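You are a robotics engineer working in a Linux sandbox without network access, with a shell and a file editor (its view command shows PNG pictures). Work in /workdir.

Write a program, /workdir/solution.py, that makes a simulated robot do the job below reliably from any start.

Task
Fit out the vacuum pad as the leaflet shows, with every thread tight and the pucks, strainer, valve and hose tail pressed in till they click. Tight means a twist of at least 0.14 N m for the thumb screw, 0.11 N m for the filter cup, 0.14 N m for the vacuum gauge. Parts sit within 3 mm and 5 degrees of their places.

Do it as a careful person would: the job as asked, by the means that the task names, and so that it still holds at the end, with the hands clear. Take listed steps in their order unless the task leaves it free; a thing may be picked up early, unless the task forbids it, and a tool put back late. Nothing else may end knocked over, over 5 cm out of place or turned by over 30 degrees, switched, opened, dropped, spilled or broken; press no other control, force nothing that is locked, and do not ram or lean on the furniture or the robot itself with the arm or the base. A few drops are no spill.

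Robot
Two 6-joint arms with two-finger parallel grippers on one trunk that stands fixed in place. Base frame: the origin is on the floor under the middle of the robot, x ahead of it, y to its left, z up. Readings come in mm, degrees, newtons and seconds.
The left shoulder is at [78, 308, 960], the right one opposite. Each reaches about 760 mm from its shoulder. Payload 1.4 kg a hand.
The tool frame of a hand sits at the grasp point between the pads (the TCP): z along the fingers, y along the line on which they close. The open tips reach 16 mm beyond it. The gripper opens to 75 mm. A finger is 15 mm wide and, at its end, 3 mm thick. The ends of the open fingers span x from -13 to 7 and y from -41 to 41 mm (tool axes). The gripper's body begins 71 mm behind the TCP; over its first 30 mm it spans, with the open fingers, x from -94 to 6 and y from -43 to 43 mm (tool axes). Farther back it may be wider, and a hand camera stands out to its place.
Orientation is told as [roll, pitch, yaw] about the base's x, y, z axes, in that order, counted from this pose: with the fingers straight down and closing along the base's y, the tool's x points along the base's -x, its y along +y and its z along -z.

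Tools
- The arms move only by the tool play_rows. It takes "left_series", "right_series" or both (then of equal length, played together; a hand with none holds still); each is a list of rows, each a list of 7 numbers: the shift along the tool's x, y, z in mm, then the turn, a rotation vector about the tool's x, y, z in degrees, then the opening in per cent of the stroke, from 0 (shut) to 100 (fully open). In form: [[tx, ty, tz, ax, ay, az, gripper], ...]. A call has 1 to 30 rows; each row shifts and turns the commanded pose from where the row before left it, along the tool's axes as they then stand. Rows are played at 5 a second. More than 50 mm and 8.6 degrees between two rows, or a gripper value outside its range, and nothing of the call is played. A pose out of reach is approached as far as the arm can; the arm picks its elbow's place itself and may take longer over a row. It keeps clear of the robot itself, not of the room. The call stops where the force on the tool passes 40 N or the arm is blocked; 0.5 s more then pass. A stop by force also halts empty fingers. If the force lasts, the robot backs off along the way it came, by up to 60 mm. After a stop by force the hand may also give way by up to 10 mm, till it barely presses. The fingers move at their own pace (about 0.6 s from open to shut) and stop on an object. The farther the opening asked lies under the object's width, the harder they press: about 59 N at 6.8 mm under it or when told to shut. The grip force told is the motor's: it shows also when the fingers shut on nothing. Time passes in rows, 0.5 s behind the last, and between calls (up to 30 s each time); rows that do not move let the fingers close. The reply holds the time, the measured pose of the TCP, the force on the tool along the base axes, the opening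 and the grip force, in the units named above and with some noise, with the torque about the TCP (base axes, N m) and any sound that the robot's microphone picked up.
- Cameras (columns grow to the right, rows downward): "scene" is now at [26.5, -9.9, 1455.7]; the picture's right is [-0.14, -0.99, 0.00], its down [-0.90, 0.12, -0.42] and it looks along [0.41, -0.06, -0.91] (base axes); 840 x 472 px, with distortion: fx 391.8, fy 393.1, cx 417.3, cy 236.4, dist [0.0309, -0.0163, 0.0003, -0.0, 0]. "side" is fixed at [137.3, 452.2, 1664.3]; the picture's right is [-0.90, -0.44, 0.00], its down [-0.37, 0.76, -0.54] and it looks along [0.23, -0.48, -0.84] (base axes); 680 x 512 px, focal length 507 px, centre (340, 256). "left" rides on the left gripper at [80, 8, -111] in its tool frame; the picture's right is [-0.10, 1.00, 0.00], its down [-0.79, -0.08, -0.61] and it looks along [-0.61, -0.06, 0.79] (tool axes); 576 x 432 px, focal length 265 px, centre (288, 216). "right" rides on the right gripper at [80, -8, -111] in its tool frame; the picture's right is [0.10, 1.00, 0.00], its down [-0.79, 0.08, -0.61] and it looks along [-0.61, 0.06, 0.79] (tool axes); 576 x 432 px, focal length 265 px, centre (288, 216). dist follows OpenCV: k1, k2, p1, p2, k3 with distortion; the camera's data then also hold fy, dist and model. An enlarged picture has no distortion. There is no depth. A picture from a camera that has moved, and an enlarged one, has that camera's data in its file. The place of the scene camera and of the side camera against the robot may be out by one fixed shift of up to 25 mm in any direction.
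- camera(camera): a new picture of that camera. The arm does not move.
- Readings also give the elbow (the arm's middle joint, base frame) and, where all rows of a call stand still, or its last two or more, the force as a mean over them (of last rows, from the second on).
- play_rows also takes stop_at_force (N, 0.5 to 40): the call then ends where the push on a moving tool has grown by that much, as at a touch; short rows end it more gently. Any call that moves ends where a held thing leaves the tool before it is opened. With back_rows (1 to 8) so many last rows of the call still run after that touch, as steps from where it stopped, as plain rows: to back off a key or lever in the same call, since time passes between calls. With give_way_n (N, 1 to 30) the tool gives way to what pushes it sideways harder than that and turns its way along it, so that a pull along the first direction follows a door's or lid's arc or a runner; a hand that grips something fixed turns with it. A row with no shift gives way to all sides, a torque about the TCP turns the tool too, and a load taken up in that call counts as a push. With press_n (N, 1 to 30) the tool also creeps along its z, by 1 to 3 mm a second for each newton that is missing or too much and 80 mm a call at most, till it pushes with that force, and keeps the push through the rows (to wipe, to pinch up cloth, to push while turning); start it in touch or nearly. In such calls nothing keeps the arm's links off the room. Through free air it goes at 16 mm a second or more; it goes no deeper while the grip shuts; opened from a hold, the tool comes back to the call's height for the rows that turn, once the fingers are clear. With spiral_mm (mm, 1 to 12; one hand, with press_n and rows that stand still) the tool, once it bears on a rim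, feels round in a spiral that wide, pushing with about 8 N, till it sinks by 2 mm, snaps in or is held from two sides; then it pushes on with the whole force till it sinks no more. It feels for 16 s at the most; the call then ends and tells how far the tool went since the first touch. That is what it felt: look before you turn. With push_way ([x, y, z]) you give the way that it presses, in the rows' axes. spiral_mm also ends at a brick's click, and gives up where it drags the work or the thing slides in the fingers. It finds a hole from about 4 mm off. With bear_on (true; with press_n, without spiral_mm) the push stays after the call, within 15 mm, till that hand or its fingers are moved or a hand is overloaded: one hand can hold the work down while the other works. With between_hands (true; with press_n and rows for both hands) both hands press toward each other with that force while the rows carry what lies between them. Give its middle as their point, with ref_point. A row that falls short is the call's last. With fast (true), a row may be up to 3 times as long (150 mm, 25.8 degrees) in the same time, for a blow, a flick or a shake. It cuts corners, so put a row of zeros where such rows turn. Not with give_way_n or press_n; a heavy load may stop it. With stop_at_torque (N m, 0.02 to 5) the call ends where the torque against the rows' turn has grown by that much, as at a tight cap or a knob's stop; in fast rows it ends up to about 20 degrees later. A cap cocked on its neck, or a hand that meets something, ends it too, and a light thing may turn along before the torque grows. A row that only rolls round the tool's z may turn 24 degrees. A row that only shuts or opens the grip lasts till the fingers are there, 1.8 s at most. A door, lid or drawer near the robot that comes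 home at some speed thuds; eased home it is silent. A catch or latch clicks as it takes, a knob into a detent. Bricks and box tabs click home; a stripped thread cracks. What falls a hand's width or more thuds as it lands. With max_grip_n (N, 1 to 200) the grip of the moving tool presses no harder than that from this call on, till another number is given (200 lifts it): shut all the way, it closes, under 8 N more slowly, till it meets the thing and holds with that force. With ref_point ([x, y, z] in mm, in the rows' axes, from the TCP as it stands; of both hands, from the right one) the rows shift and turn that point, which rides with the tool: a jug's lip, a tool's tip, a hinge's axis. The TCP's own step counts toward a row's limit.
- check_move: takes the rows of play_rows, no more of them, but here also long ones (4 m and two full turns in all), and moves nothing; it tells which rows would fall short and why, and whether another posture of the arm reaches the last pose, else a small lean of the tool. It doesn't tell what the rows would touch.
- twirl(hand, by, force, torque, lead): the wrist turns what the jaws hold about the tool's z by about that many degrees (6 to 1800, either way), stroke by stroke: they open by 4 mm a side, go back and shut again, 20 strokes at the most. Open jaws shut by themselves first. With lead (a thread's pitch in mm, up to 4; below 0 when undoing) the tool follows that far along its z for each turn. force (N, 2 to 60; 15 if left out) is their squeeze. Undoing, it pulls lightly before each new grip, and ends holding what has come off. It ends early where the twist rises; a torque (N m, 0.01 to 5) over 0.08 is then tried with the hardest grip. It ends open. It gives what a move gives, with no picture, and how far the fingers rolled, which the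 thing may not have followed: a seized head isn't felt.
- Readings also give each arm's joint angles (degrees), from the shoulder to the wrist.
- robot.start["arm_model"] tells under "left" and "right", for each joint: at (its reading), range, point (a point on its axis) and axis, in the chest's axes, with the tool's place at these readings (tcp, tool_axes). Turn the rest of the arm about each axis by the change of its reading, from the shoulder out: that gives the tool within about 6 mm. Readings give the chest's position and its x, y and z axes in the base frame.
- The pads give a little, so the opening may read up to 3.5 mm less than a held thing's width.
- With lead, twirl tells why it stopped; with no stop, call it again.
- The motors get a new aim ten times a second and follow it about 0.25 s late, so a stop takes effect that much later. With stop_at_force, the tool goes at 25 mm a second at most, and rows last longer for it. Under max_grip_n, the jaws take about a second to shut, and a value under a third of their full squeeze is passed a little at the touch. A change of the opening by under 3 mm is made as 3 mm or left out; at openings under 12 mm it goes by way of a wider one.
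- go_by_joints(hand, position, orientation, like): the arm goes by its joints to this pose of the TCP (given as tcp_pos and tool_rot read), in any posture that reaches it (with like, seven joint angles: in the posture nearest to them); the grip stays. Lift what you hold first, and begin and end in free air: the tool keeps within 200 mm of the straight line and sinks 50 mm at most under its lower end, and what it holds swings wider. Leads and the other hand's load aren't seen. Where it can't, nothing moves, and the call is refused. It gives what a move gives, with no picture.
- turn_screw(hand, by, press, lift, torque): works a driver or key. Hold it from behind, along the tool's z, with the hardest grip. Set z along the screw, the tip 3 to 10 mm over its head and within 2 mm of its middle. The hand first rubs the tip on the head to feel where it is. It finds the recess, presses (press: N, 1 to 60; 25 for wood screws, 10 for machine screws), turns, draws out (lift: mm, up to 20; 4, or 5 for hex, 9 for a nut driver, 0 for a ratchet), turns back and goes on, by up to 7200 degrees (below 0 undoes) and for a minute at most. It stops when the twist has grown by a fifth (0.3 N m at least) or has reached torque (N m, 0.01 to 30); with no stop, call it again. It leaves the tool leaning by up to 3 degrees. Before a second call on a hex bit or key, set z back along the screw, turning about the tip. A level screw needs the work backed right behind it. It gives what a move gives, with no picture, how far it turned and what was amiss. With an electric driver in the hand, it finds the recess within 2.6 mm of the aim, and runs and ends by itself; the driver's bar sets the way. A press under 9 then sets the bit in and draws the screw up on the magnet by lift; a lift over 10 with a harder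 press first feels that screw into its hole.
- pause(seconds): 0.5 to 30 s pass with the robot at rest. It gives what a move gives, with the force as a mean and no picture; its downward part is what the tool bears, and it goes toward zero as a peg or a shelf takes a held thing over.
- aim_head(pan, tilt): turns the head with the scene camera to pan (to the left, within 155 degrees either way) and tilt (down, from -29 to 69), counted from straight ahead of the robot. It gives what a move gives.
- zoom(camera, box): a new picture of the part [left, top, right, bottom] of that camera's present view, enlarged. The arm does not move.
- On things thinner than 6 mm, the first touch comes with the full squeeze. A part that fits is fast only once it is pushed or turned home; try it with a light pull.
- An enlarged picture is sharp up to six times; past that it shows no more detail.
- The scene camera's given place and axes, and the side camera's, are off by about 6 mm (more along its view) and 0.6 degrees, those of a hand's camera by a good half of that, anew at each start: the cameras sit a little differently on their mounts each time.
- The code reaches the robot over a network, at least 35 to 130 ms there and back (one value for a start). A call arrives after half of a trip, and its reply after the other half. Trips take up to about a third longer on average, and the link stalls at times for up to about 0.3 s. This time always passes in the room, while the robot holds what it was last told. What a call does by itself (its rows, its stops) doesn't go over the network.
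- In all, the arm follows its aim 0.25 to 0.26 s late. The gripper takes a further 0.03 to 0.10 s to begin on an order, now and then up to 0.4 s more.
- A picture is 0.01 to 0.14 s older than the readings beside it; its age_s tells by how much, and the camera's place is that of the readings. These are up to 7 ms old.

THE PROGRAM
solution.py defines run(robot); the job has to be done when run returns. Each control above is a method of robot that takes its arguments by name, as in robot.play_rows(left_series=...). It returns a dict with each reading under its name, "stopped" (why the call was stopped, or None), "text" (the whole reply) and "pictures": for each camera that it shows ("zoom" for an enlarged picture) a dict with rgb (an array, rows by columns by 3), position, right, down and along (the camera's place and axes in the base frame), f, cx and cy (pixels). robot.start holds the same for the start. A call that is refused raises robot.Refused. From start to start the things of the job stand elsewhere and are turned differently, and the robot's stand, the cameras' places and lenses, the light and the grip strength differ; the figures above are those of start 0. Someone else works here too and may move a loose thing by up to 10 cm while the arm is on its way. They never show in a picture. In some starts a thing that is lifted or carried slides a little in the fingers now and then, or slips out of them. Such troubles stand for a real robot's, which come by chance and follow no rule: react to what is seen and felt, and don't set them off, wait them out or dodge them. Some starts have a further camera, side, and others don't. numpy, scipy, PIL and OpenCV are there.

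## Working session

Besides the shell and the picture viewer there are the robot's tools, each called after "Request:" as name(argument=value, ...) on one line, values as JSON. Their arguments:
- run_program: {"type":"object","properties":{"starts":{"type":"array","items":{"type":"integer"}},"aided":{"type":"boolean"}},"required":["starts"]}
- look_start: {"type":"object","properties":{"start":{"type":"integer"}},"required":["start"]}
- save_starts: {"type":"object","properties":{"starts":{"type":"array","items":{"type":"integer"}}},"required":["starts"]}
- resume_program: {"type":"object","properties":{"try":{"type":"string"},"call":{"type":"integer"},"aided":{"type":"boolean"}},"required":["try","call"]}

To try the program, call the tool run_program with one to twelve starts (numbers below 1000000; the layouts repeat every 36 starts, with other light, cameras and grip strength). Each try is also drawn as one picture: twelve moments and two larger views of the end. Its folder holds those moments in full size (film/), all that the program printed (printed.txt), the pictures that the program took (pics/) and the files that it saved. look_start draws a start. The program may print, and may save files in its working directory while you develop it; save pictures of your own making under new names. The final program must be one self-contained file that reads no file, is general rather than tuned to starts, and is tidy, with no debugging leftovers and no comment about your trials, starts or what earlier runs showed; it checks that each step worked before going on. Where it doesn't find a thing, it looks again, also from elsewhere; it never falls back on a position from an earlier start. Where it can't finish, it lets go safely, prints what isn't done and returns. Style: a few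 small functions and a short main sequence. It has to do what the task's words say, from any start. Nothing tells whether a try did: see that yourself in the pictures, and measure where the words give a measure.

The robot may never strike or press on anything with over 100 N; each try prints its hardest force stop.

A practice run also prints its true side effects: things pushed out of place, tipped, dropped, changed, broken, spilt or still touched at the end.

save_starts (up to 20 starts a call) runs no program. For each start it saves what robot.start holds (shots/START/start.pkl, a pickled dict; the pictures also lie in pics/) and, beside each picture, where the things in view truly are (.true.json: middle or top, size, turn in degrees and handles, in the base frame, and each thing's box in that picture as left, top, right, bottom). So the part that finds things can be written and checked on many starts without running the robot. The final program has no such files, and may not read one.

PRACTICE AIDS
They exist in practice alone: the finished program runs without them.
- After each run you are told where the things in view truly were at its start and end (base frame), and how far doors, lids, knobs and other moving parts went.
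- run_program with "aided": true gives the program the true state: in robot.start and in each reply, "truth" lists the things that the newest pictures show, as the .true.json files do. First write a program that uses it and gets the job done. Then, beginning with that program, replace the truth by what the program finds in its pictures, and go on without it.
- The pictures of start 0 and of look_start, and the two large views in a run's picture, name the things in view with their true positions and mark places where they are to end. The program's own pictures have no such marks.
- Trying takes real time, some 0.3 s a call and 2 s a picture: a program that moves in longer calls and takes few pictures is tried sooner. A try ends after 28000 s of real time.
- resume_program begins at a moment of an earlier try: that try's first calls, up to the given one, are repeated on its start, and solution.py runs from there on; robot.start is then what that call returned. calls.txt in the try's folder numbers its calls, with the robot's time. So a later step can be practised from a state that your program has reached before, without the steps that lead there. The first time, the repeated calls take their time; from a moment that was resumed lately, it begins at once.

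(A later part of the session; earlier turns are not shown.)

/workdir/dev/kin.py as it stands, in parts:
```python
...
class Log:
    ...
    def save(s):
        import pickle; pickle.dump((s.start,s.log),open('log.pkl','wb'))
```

View /workdir/pics/mos0.png

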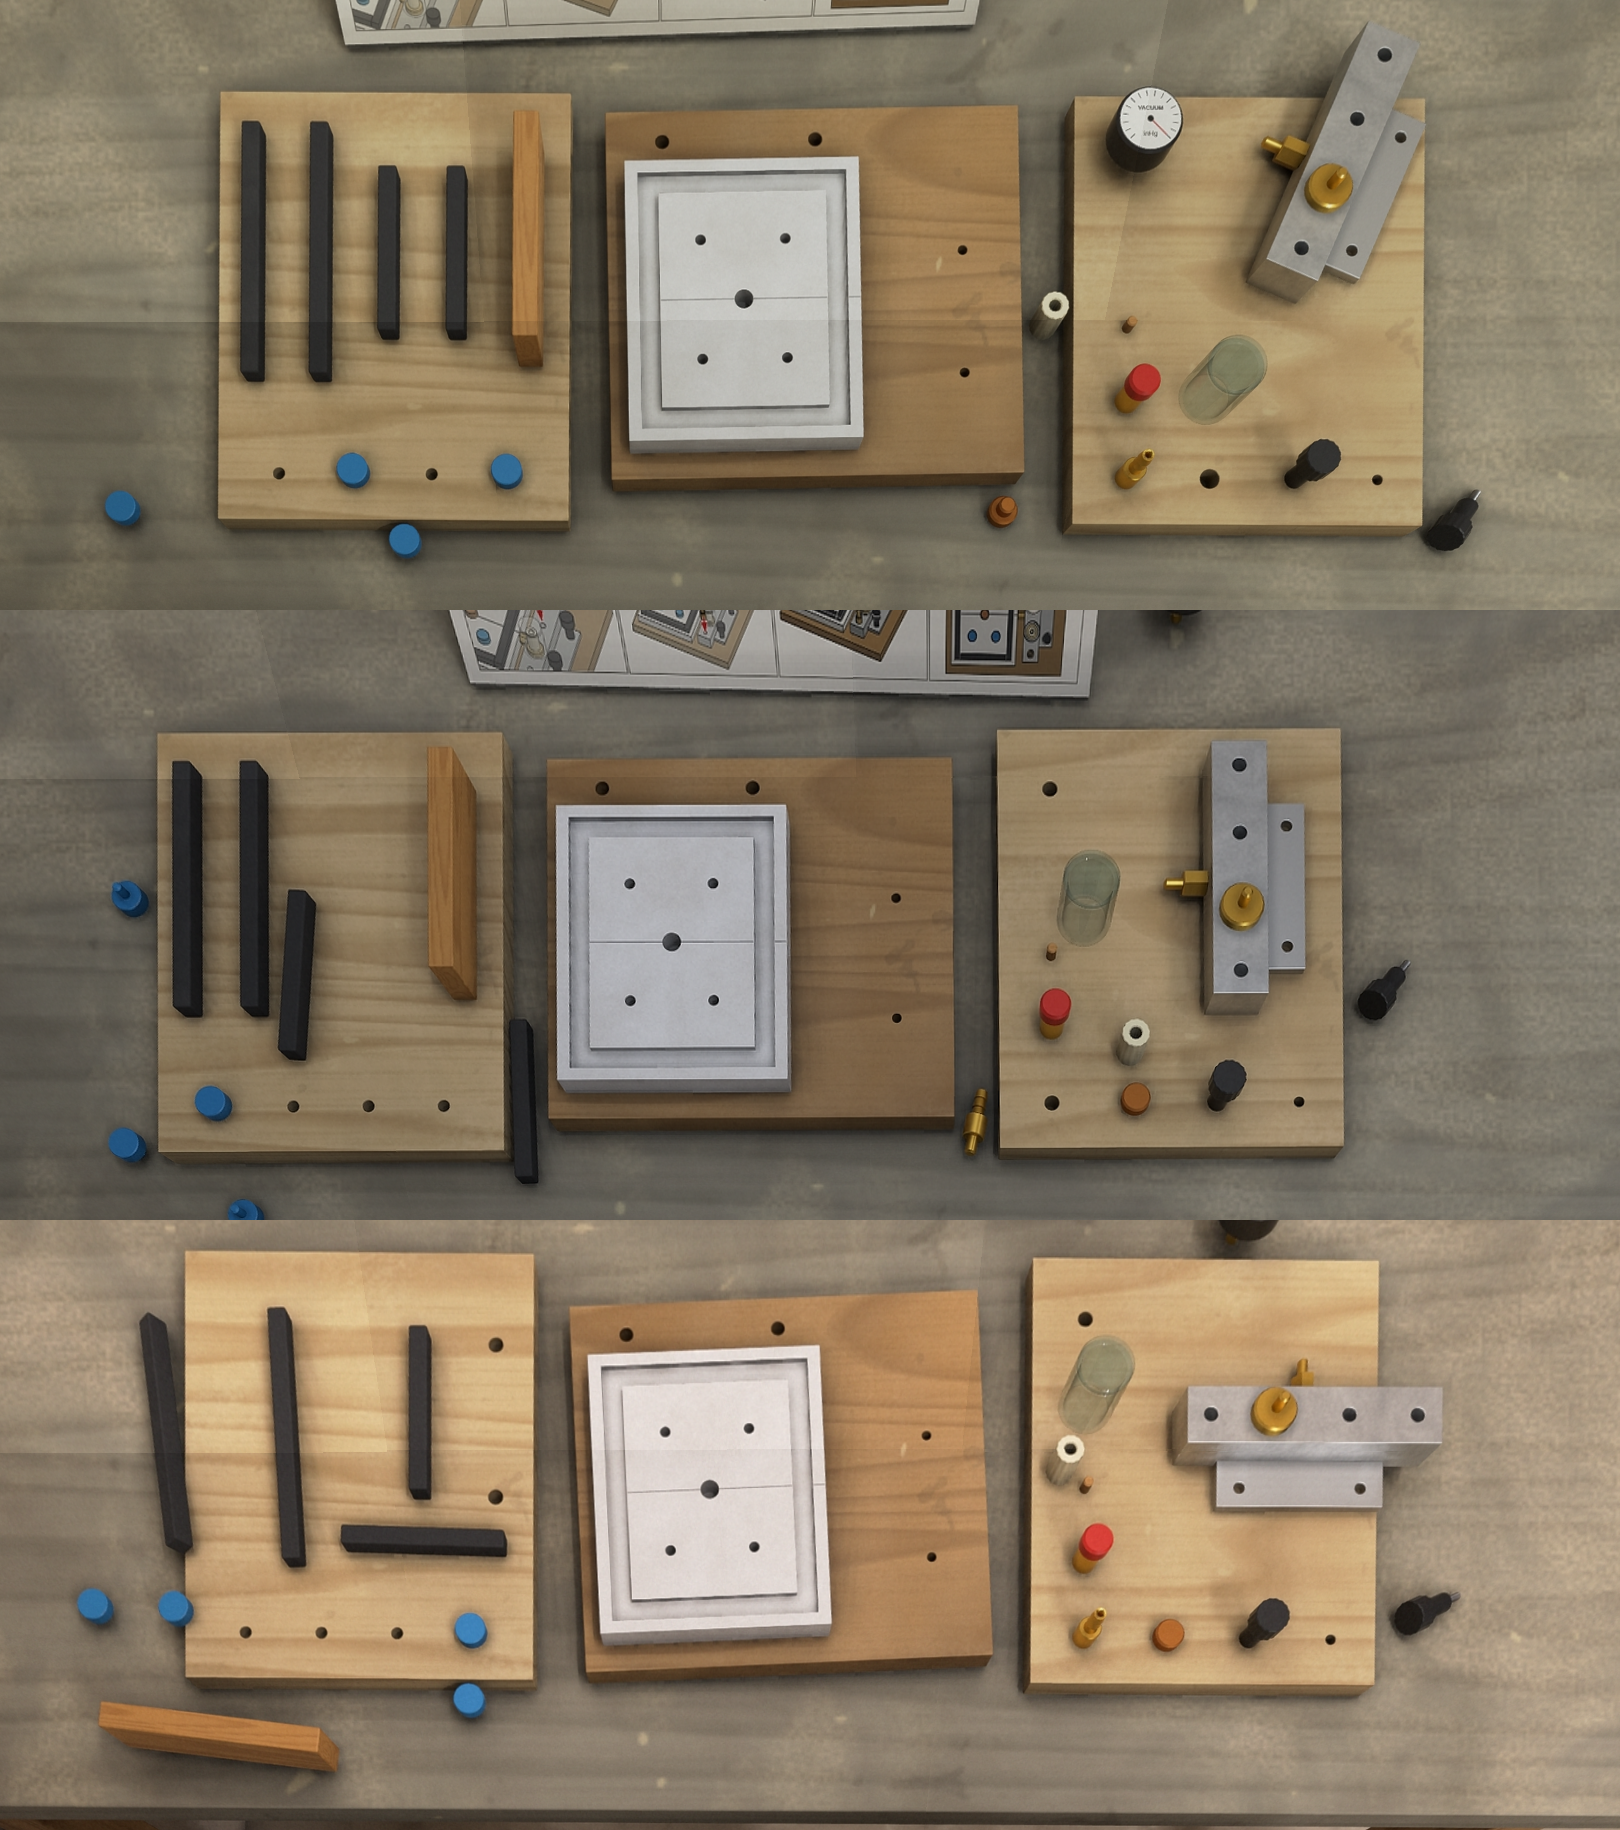

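View /workdir/pics/mos2.png

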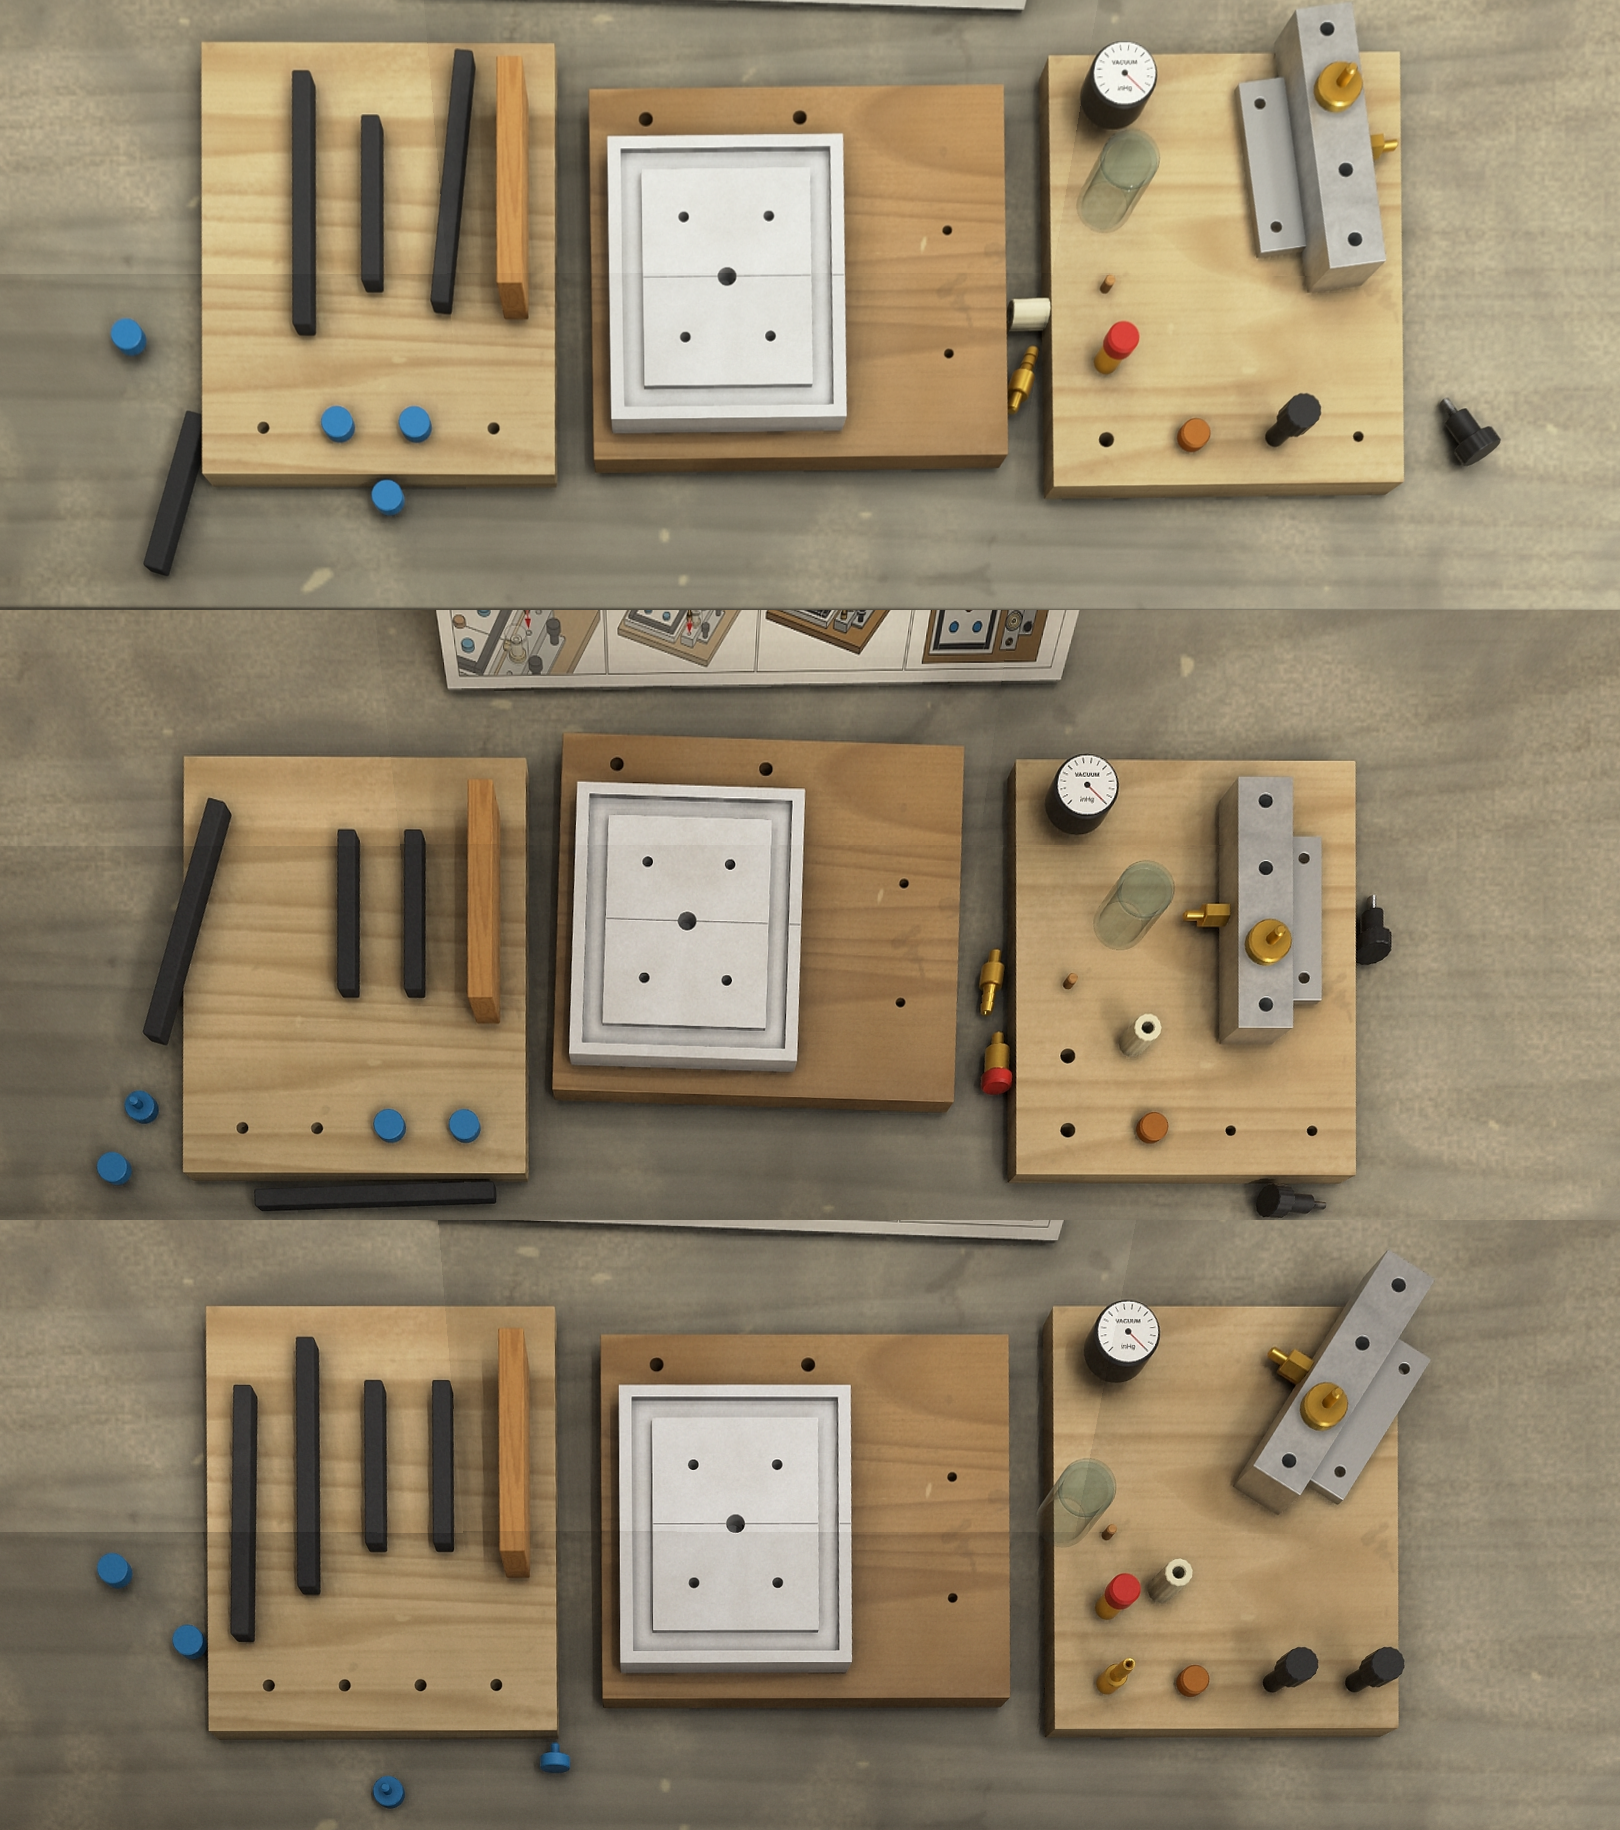

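View /workdir/pics/mos3.png

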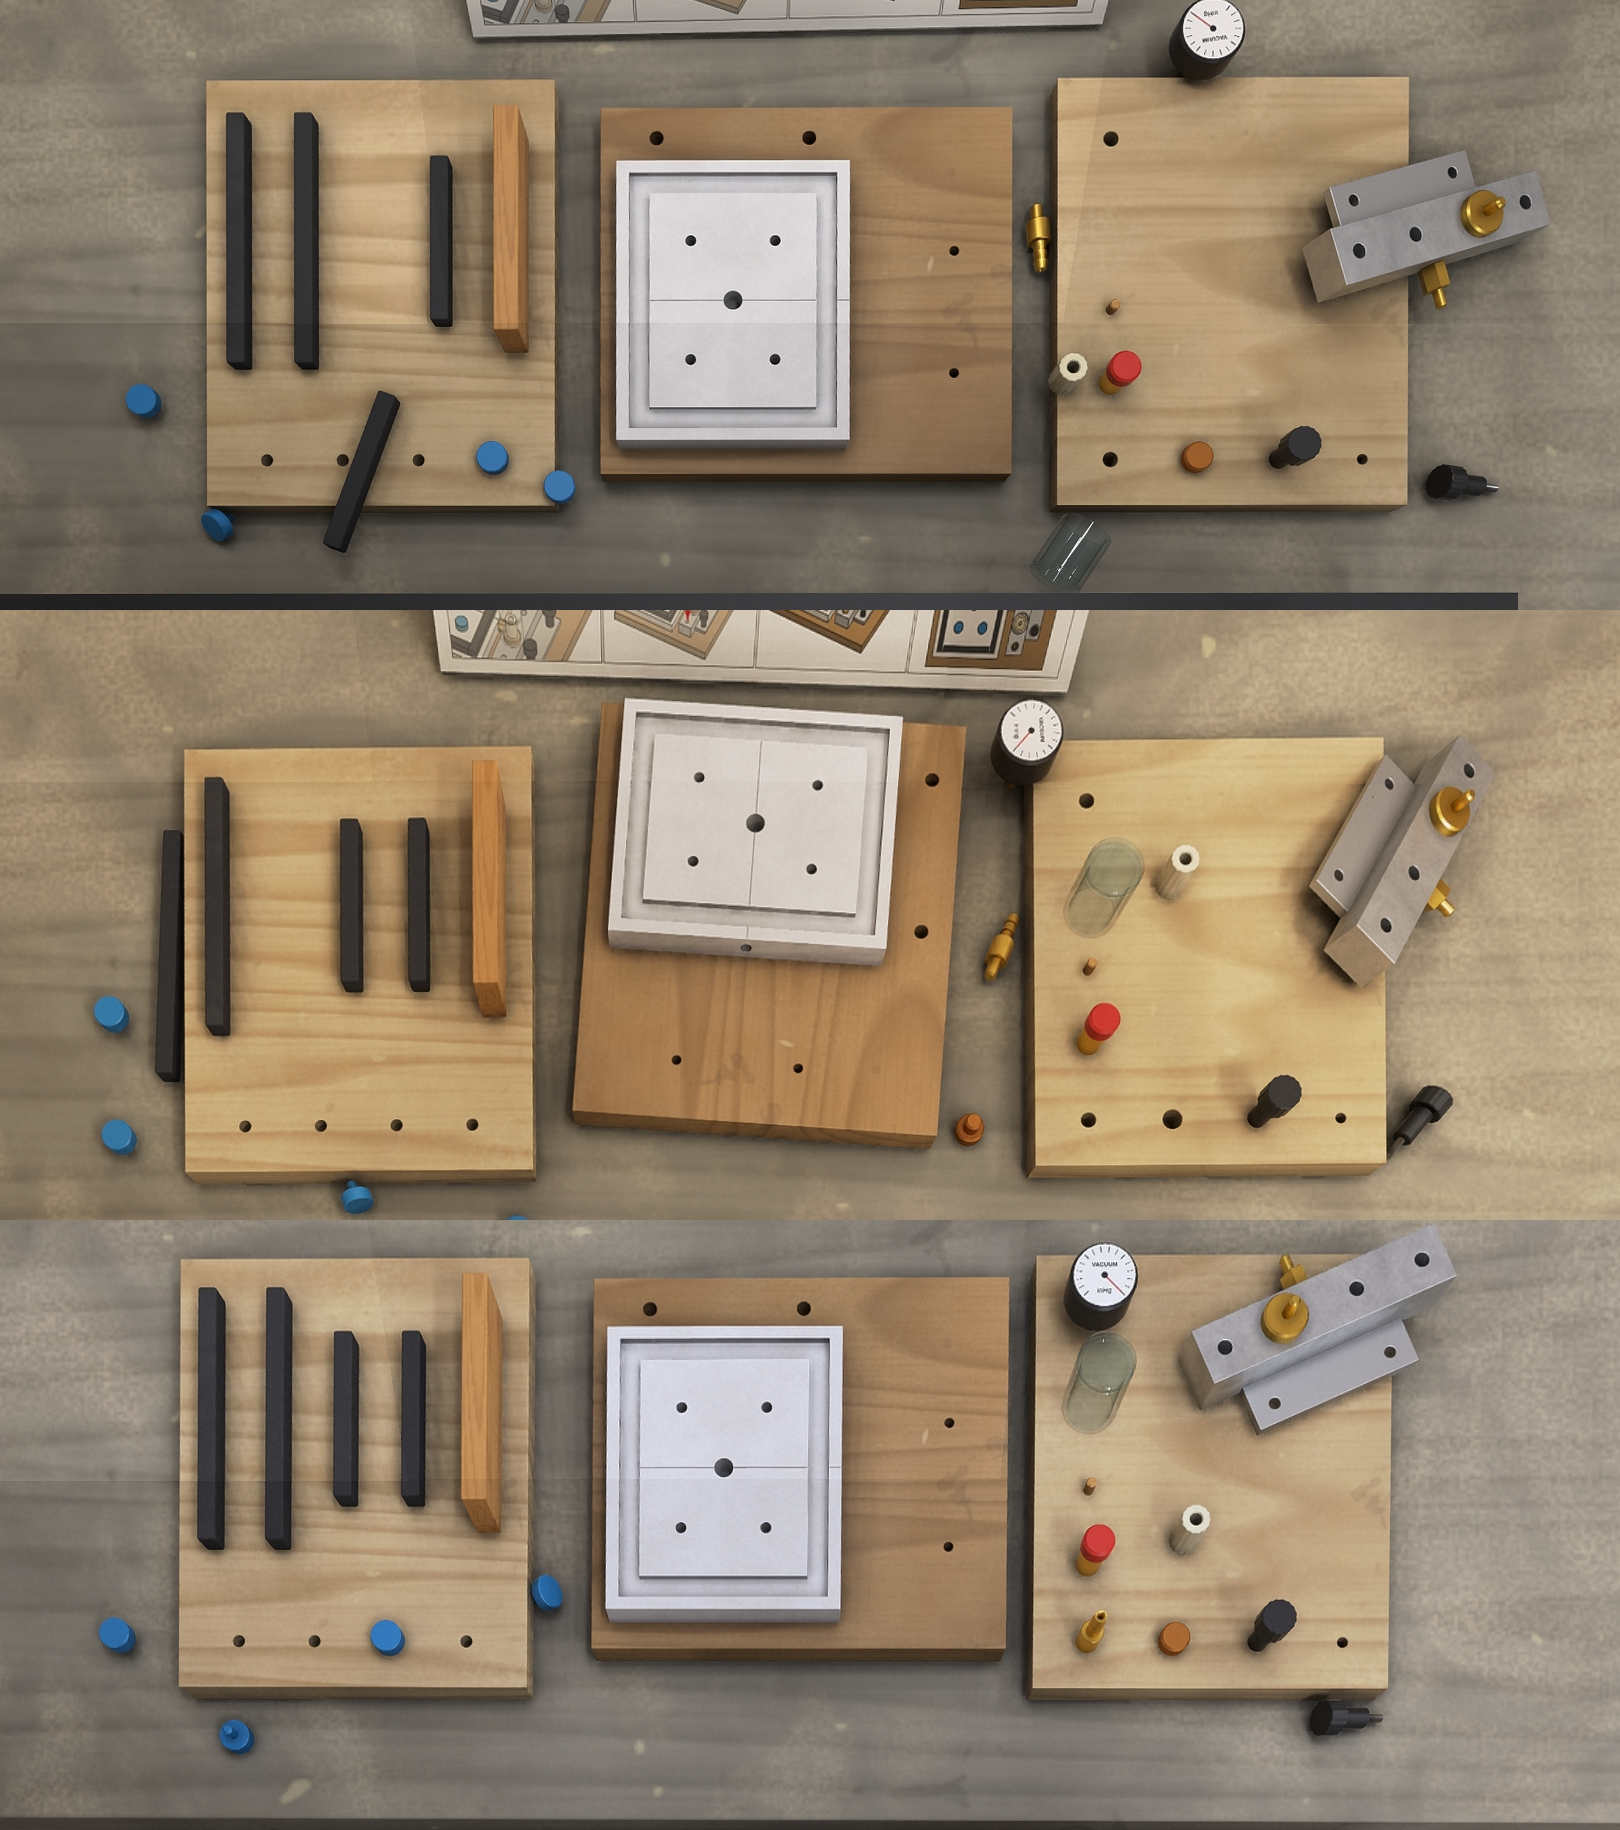

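Request:
save_starts(starts=[12,13,14,15,16,17,18,19,20,21,22,23])

```text
shots/12: start.pkl, pics/000_scene.true.json, pics/000_right.true.json, pics/000_left.true.json, pics/000_side.true.json
shots/13: start.pkl, pics/000_scene.true.json, pics/000_right.true.json, pics/000_left.true.json, pics/000_side.true.json
shots/14: start.pkl, pics/000_scene.true.json, pics/000_right.true.json, pics/000_left.true.json, pics/000_side.true.json
shots/15: start.pkl, pics/000_scene.true.json, pics/000_right.true.json, pics/000_left.true.json, pics/000_side.true.json
shots/16: start.pkl, pics/000_scene.true.json, pics/000_right.true.json, pics/000_left.true.json, pics/000_side.true.json
shots/17: start.pkl, pics/000_scene.true.json, pics/000_right.true.json, pics/000_left.true.json, pics/000_side.true.json
shots/18: start.pkl, pics/000_scene.true.json, pics/000_right.true.json, pics/000_left.true.json, pics/000_side.true.json
shots/19: start.pkl, pics/000_scene.true.json, pics/000_right.true.json, pics/000_left.true.json, pics/000_side.true.json
shots/20: start.pkl, pics/000_scene.true.json, pics/000_right.true.json, pics/000_left.true.json, pics/000_side.true.json
shots/21: start.pkl, pics/000_scene.true.json, pics/000_right.true.json, pics/000_left.true.json, pics/000_side.true.json
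shots/22: start.pkl, pics/000_scene.true.json, pics/000_right.true.json, pics/000_left.true.json, pics/000_side.true.json
shots/23: start.pkl, pics/000_scene.true.json, pics/000_right.true.json, pics/000_left.true.json, pics/000_side.true.json
```

```bash
cd /workdir
python3 - <<'E'
import json,glob,pickle
from PIL import Image
for s in range(12,24):
    things={}
    for f in glob.glob(f'shots/{s}/pics/*.true.json'):
        for t in json.load(open(f))['things']: things[(t['name'],tuple(t['centre']))]=t
    print(s,'; '.join(f"{t['name'].split()[-1]} {[int(c) for c in t['centre']]} y{t['yaw']:.0f} t{t['tilt']}" for t in things.values() if t['tilt'] or t['name'] in('vacuum pad','manifold block') or (t['name']=='wooden fence' and t['centre'][2]!=770)))
im=Image.new('RGB',(1800,4*300))
for j in range(12):
    t=[t for t in json.load(open(f'shots/{12+j}/pics/000_scene.true.json'))['things'] if t['name']=='vacuum pad'][0]['box']; cx=(t[0]+t[2])//2; cy=(t[1]+t[3])//2
    im.paste(Image.open('shots/%d/pics/000_scene.png'%(12+j)).crop((cx-260,cy-135,cx+260,cy+125)).resize((600,300)),(600*(j%3),300*(j//3)))
im.save('pics/m.png')
E
```

```text
12 pad [430, -40, 758] y-90 t0; block [530, -406, 778] y-140 t0; screw [337, -447, 748] y-36 t78
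13 pad [406, -88, 758] y-85 t0; strip [507, 323, 746] y162 t90; block [420, -492, 778] y-22 t12; screw [291, -545, 748] y-114 t78
14 pad [480, -40, 758] y-90 t0; strip [514, 388, 746] y87 t180; block [476, -428, 778] y-176 t0; screw [350, -445, 748] y-36 t78
15 pad [480, -40, 758] y-90 t0; block [583, -429, 778] y-85 t0; cartridge [402, -191, 749] y-175 t90; screw [361, -470, 748] y-8 t77; puck [308, 229, 748] y43 t180
16 pad [517, 14, 758] y-91 t0; block [542, -361, 778] y-84 t0; strainer [445, -141, 748] y171 t64; puck [639, 417, 747] y157 t51
17 pad [430, -40, 758] y-90 t0; block [461, -412, 778] y-21 t0; screw [339, -488, 748] y-165 t78; strainer [399, -188, 748] y176 t64
18 pad [457, -97, 758] y-93 t0; block [552, -493, 777] y-144 t13; screw [416, -507, 748] y156 t78
19 pad [480, -40, 758] y-90 t0; block [553, -427, 778] y37 t0; screw [362, -447, 748] y-153 t78; puck [337, 165, 757] y-135 t3; puck [360, 117, 747] y-172 t51
20 pad [423, -31, 758] y-88 t0; strip [489, 385, 746] y54 t90; block [460, -361, 778] y-90 t0; screw [485, -459, 748] y168 t77; screw [354, -466, 748] y172 t78; puck [275, 291, 748] y-76 t180
21 pad [430, -90, 758] y-90 t0; block [522, -450, 778] y44 t0; screw [355, -514, 748] y-77 t78; puck [307, 336, 748] y-157 t180; puck [320, 67, 747] y-73 t51
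22 pad [422, -48, 758] y-92 t0; strip [460, 373, 761] y20 t16; block [510, -407, 778] y-91 t0; screw [324, -461, 748] y163 t78; puck [307, 116, 747] y-9 t51; puck [347, 122, 757] y-128 t4
23 pad [427, -40, 758] y-88 t0; block [442, -452, 774] y-90 t18; screw [276, -476, 748] y-171 t78; puck [274, 290, 750] y-92 t90; puck [285, 361, 747] y-4 t51
```

View /workdir/pics/m.png

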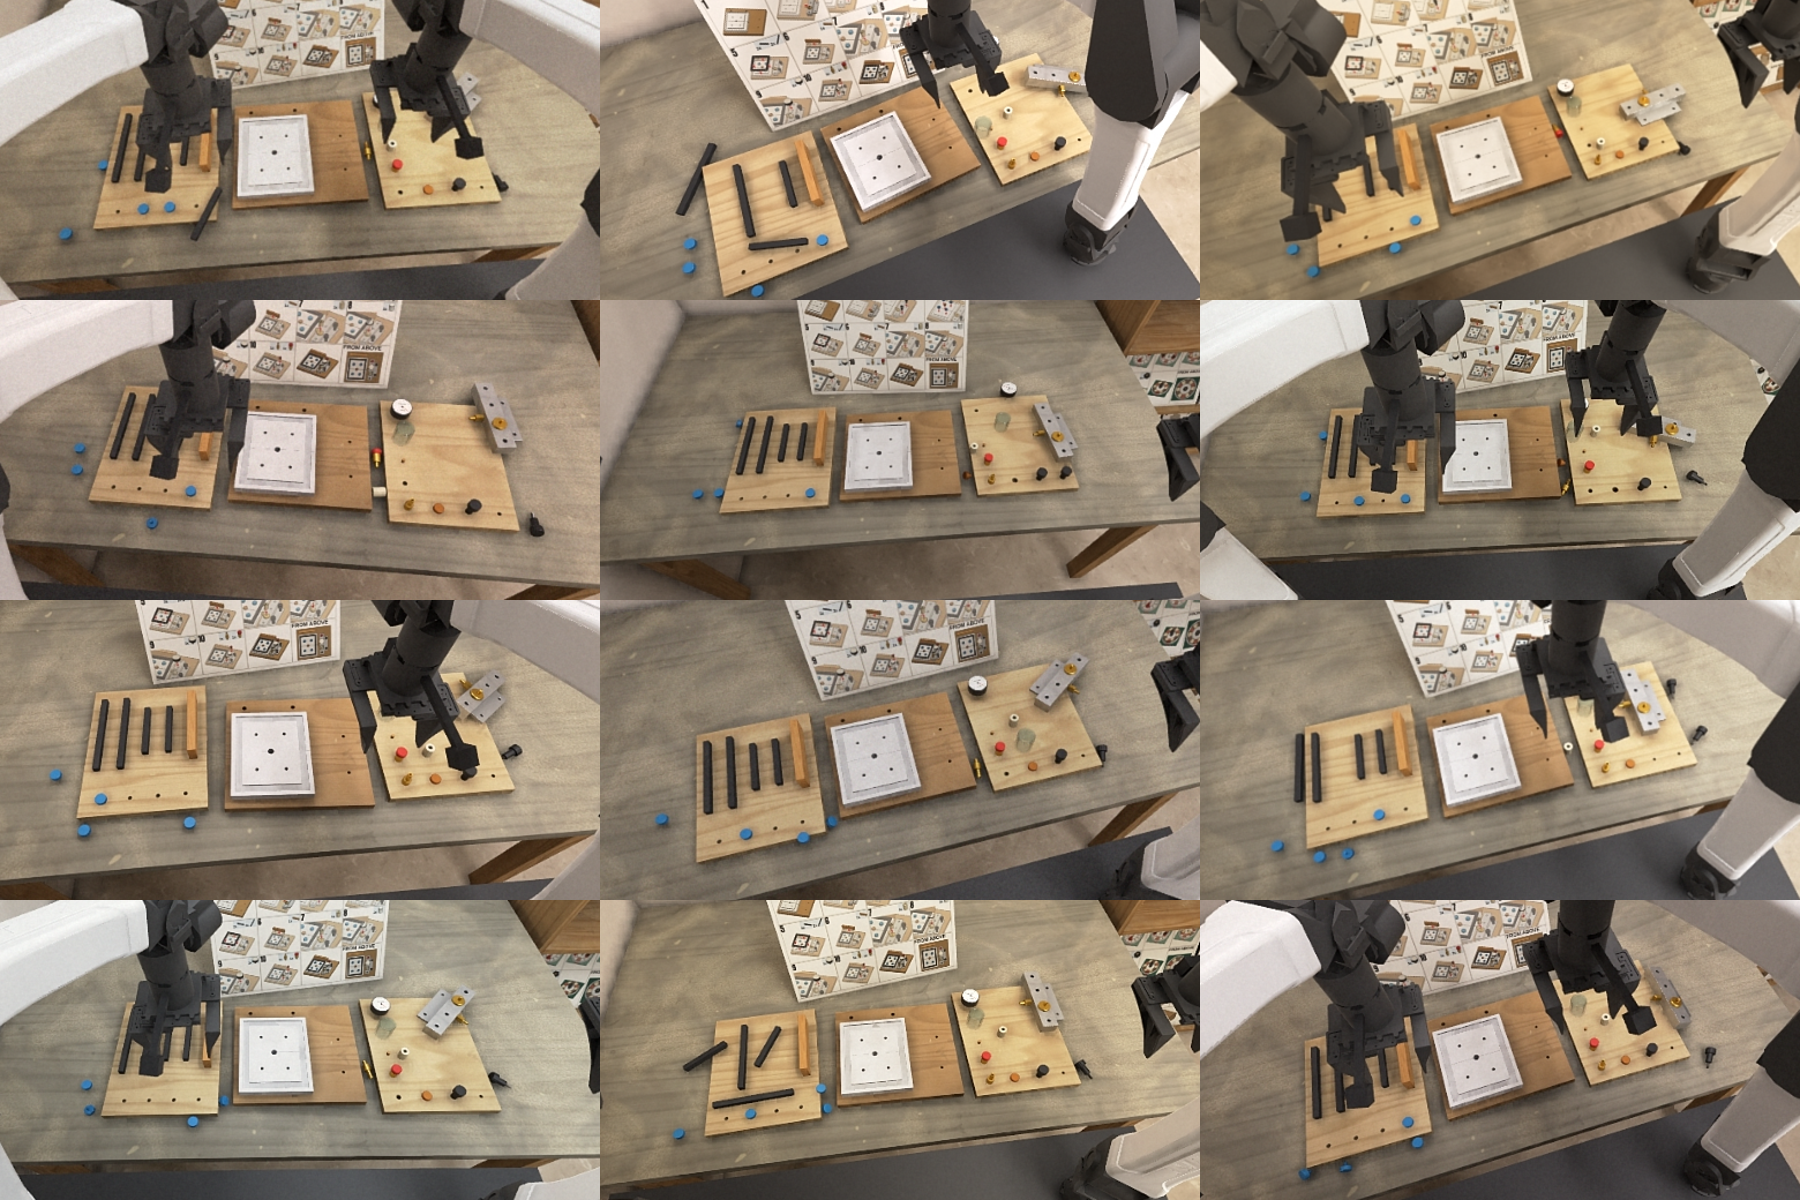

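```bash
cd /workdir; ls; ls dev runs shots; cat dev/kin.py; cat dev/vis.py
```

```text
dev
lst.py
mont.py
pics
runs
shots
solution.py
start0
dev:
__pycache__
cal.pkl
cal2.pkl
cal_1.0.pkl
cal_1.0.pkl2
cal_2.2.pkl
cal_2.2.pkl2
kin.py
t1.py
t10.py
t2.py
t3.py
t4.py
t5.py
t6.py
t7.py
t8.py
t9.py
vis.py

runs:
001_start0
003_start0
004_start8
005_start4
005_start5
005_start8
006_start8
007_start8
008_start0
008_start1
008_start10
008_start11
008_start2
008_start3
008_start4
008_start5
008_start6
008_start7
008_start8
008_start9

shots:
0
1
10
11
12
13
14
15
16
17
18
19
2
20
21
22
23
3
4
5
6
7
8
9
import numpy as np
from scipy.spatial.transform import Rotation as Rot
DOWN=np.diag([-1.,1,-1])
SIGN={'left':-1,'right':1}
def rot(v): return Rot.from_rotvec(np.asarray(v,float),degrees=True).as_matrix()
def pose(R=None,p=(0,0,0)):
    T=np.eye(4); T[:3,3]=p
    if R is not None: T[:3,:3]=R
    return T
def rpy(o): return Rot.from_euler('xyz',o,degrees=True).as_matrix()@DOWN
def to_rpy(R): return Rot.from_matrix(R@DOWN).as_euler('xyz',degrees=True)
def read_pose(r,h): return pose(rpy(r[h+'_tool_rot']),r[h+'_tcp_pos'])
G=dict(sh=20,up=264,fa=245,fo=60,w=74.1,tx=44.5,tz=166)
def fk(h,q,G=G):
    s=SIGN[h]
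    T=pose(rot([0,0,s*q[0]]),(60,-300*s,960))@pose(rot([0,q[1],0]),(G['sh'],0,0))@pose(rot([0,q[3],0]),(0,0,G['up']))@pose(rot([0,q[4],0]),(-G['fo'],0,G['fa']))
    return T@pose(rot([s*(q[5]-90),0,0]),(0,0,G['w']))@pose(rot([0,0,s*q[6]]))@pose(None,(G['tx'],0,G['tz']))
def ik(h,T):
    s=SIGN[h];R=T[:3,:3]
    W=T[:3,3]-R@[G['tx'],0,G['tz']]-[60,-300*s,960]
    phi=np.arctan2(W[1],W[0]); M=rot([0,0,-np.degrees(phi)])@R
    b=-np.arcsin(M[1,2]); p=np.arctan2(M[0,2],M[2,2])%(2*np.pi); c=np.arctan2(M[1,0],M[1,1])
    x=np.hypot(W[0],W[1])-G['sh']-G['w']*np.sin(p); z=W[2]-G['w']*np.cos(p)
    f=np.hypot(G['fa'],G['fo']); cs=(x*x+z*z-G['up']**2-f*f)/(2*G['up']*f)
    if abs(cs)>1: return None
    e=np.arccos(cs); a=np.arctan2(x,z)-np.arctan2(f*np.sin(e),G['up']+f*np.cos(e)); e+=np.arctan2(G['fo'],G['fa'])
    q=np.degrees([s*phi,a,0,e,p-a-e,np.pi/2+s*b,s*c])
    lo=np.array([-148,-88,-1,2,-88,2,-118]);hi=np.array([173,118,1,175,88,178,118])
    return q,min((q-lo)[[0,1,3,4,5,6]].min(),(hi-q)[[0,1,3,4,5,6]].min(),q[3]-13.8-10)
class Log:
    def __init__(s,robot): s.r=robot;s.log=[];s.start=robot.start;s.Refused=robot.Refused;s.last=robot.start
    def __getattr__(s,n):
        def f(**k):
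            try: r=getattr(s.r,n)(**k)
            except s.r.Refused as e:
                print('refused',n,e); raise
            s.log.append((n,k,r))
            if 'left_tcp_pos' in r: s.last=r
            return r
        return f
    def save(s):
        import pickle; pickle.dump((s.start,s.log),open('log.pkl','wb'))
import numpy as np, cv2
from kin import *
def move(T,P): return P@T[:3,:3].T+T[:3,3]
def unit(v): return v/np.maximum(np.linalg.norm(v,axis=-1,keepdims=True),1e-9)
class View:
    def __init__(s,p,C=None):
        s.rgb=cv2.GaussianBlur(p['rgb'].astype(np.float32),(0,0),0.7)
        s.C=pose(Rot.from_matrix(np.c_[p['right'],p['down'],p['along']]).as_matrix(),p['position']) if C is None else C
        s.f=p['f']; s.c=np.array([p['cx'],p['cy']])-0.5
    def project(s,P):
        Q=(P-s.C[:3,3])@s.C[:3,:3]
        return Q[...,:2]/np.maximum(Q[...,2:],1)*s.f+s.c
    def at(s,uv,img=None):
        img=s.rgb if img is None else img
        m=uv.reshape(len(uv),-1,2).astype(np.float32)
        return cv2.remap(img,m,None,cv2.INTER_LINEAR,borderMode=cv2.BORDER_REPLICATE).reshape(uv.shape[:-1]+img.shape[2:])
    def inside(s,uv,m=3): return ((uv>m)&(uv<np.array(s.rgb.shape[1::-1])-1-m)).all(-1)
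def rect(x0,x1,y0,y1,z,step=4,out=1):
    c=np.array([[x0,y0,z],[x1,y0,z],[x1,y1,z],[x0,y1,z],[x0,y0,z]],float); P=[];N=[]
    for a,b in zip(c,c[1:]):
        n=int(np.linalg.norm(b-a)/step); P.append(a+(b-a)*((np.arange(n)+.5)/n)[:,None]); N.append(np.tile(np.cross(unit(b-a),[0,0,out]),(n,1)))
    return np.vstack(P),np.vstack(N)
def ring(x,y,z,r,n=16,out=-1):
    a=np.arange(n)*2*np.pi/n; d=np.c_[np.cos(a),np.sin(a),0*a]
    return [x,y,z]+r*d,out*d
def normals(v,P,N):
    t=np.cross(N,[0,0,1.]); uv=v.project(P); d=unit(v.project(P+.1*t)-uv); n=np.c_[d[:,1],-d[:,0]]
    return uv,n*np.sign(((v.project(P+.1*N)-uv)*n).sum(1))[:,None]
def search(v,img,uv,n,reach):
    k=np.arange(-reach-1,reach+1.01,.5); t=np.c_[n[:,1],-n[:,0]]
    prof=sum(v.at(uv[:,None]+n[:,None]*k[:,None]+t[:,None]*j,img) for j in (-1,0,1))/3
    g=(prof[:,:-2]-prof[:,2:]); k=k[1:-1]
    sc=g*np.exp(-.5*(k/reach)**2); sc[:,[0,-1]]=-1e9
    sc[:,1:-1][(g[:,1:-1]<g[:,2:])|(g[:,1:-1]<g[:,:-2])]=-1e9
    i=np.clip(sc.argmax(1),1,len(k)-2); r=np.arange(len(i)); a,b,c=g[r,i-1],g[r,i],g[r,i+1]
    return k[i]+.5*np.clip(.5*(a-c)/np.minimum(a-2*b+c,-1e-6),-1,1),np.where(sc[r,i]>0,b,0)
```

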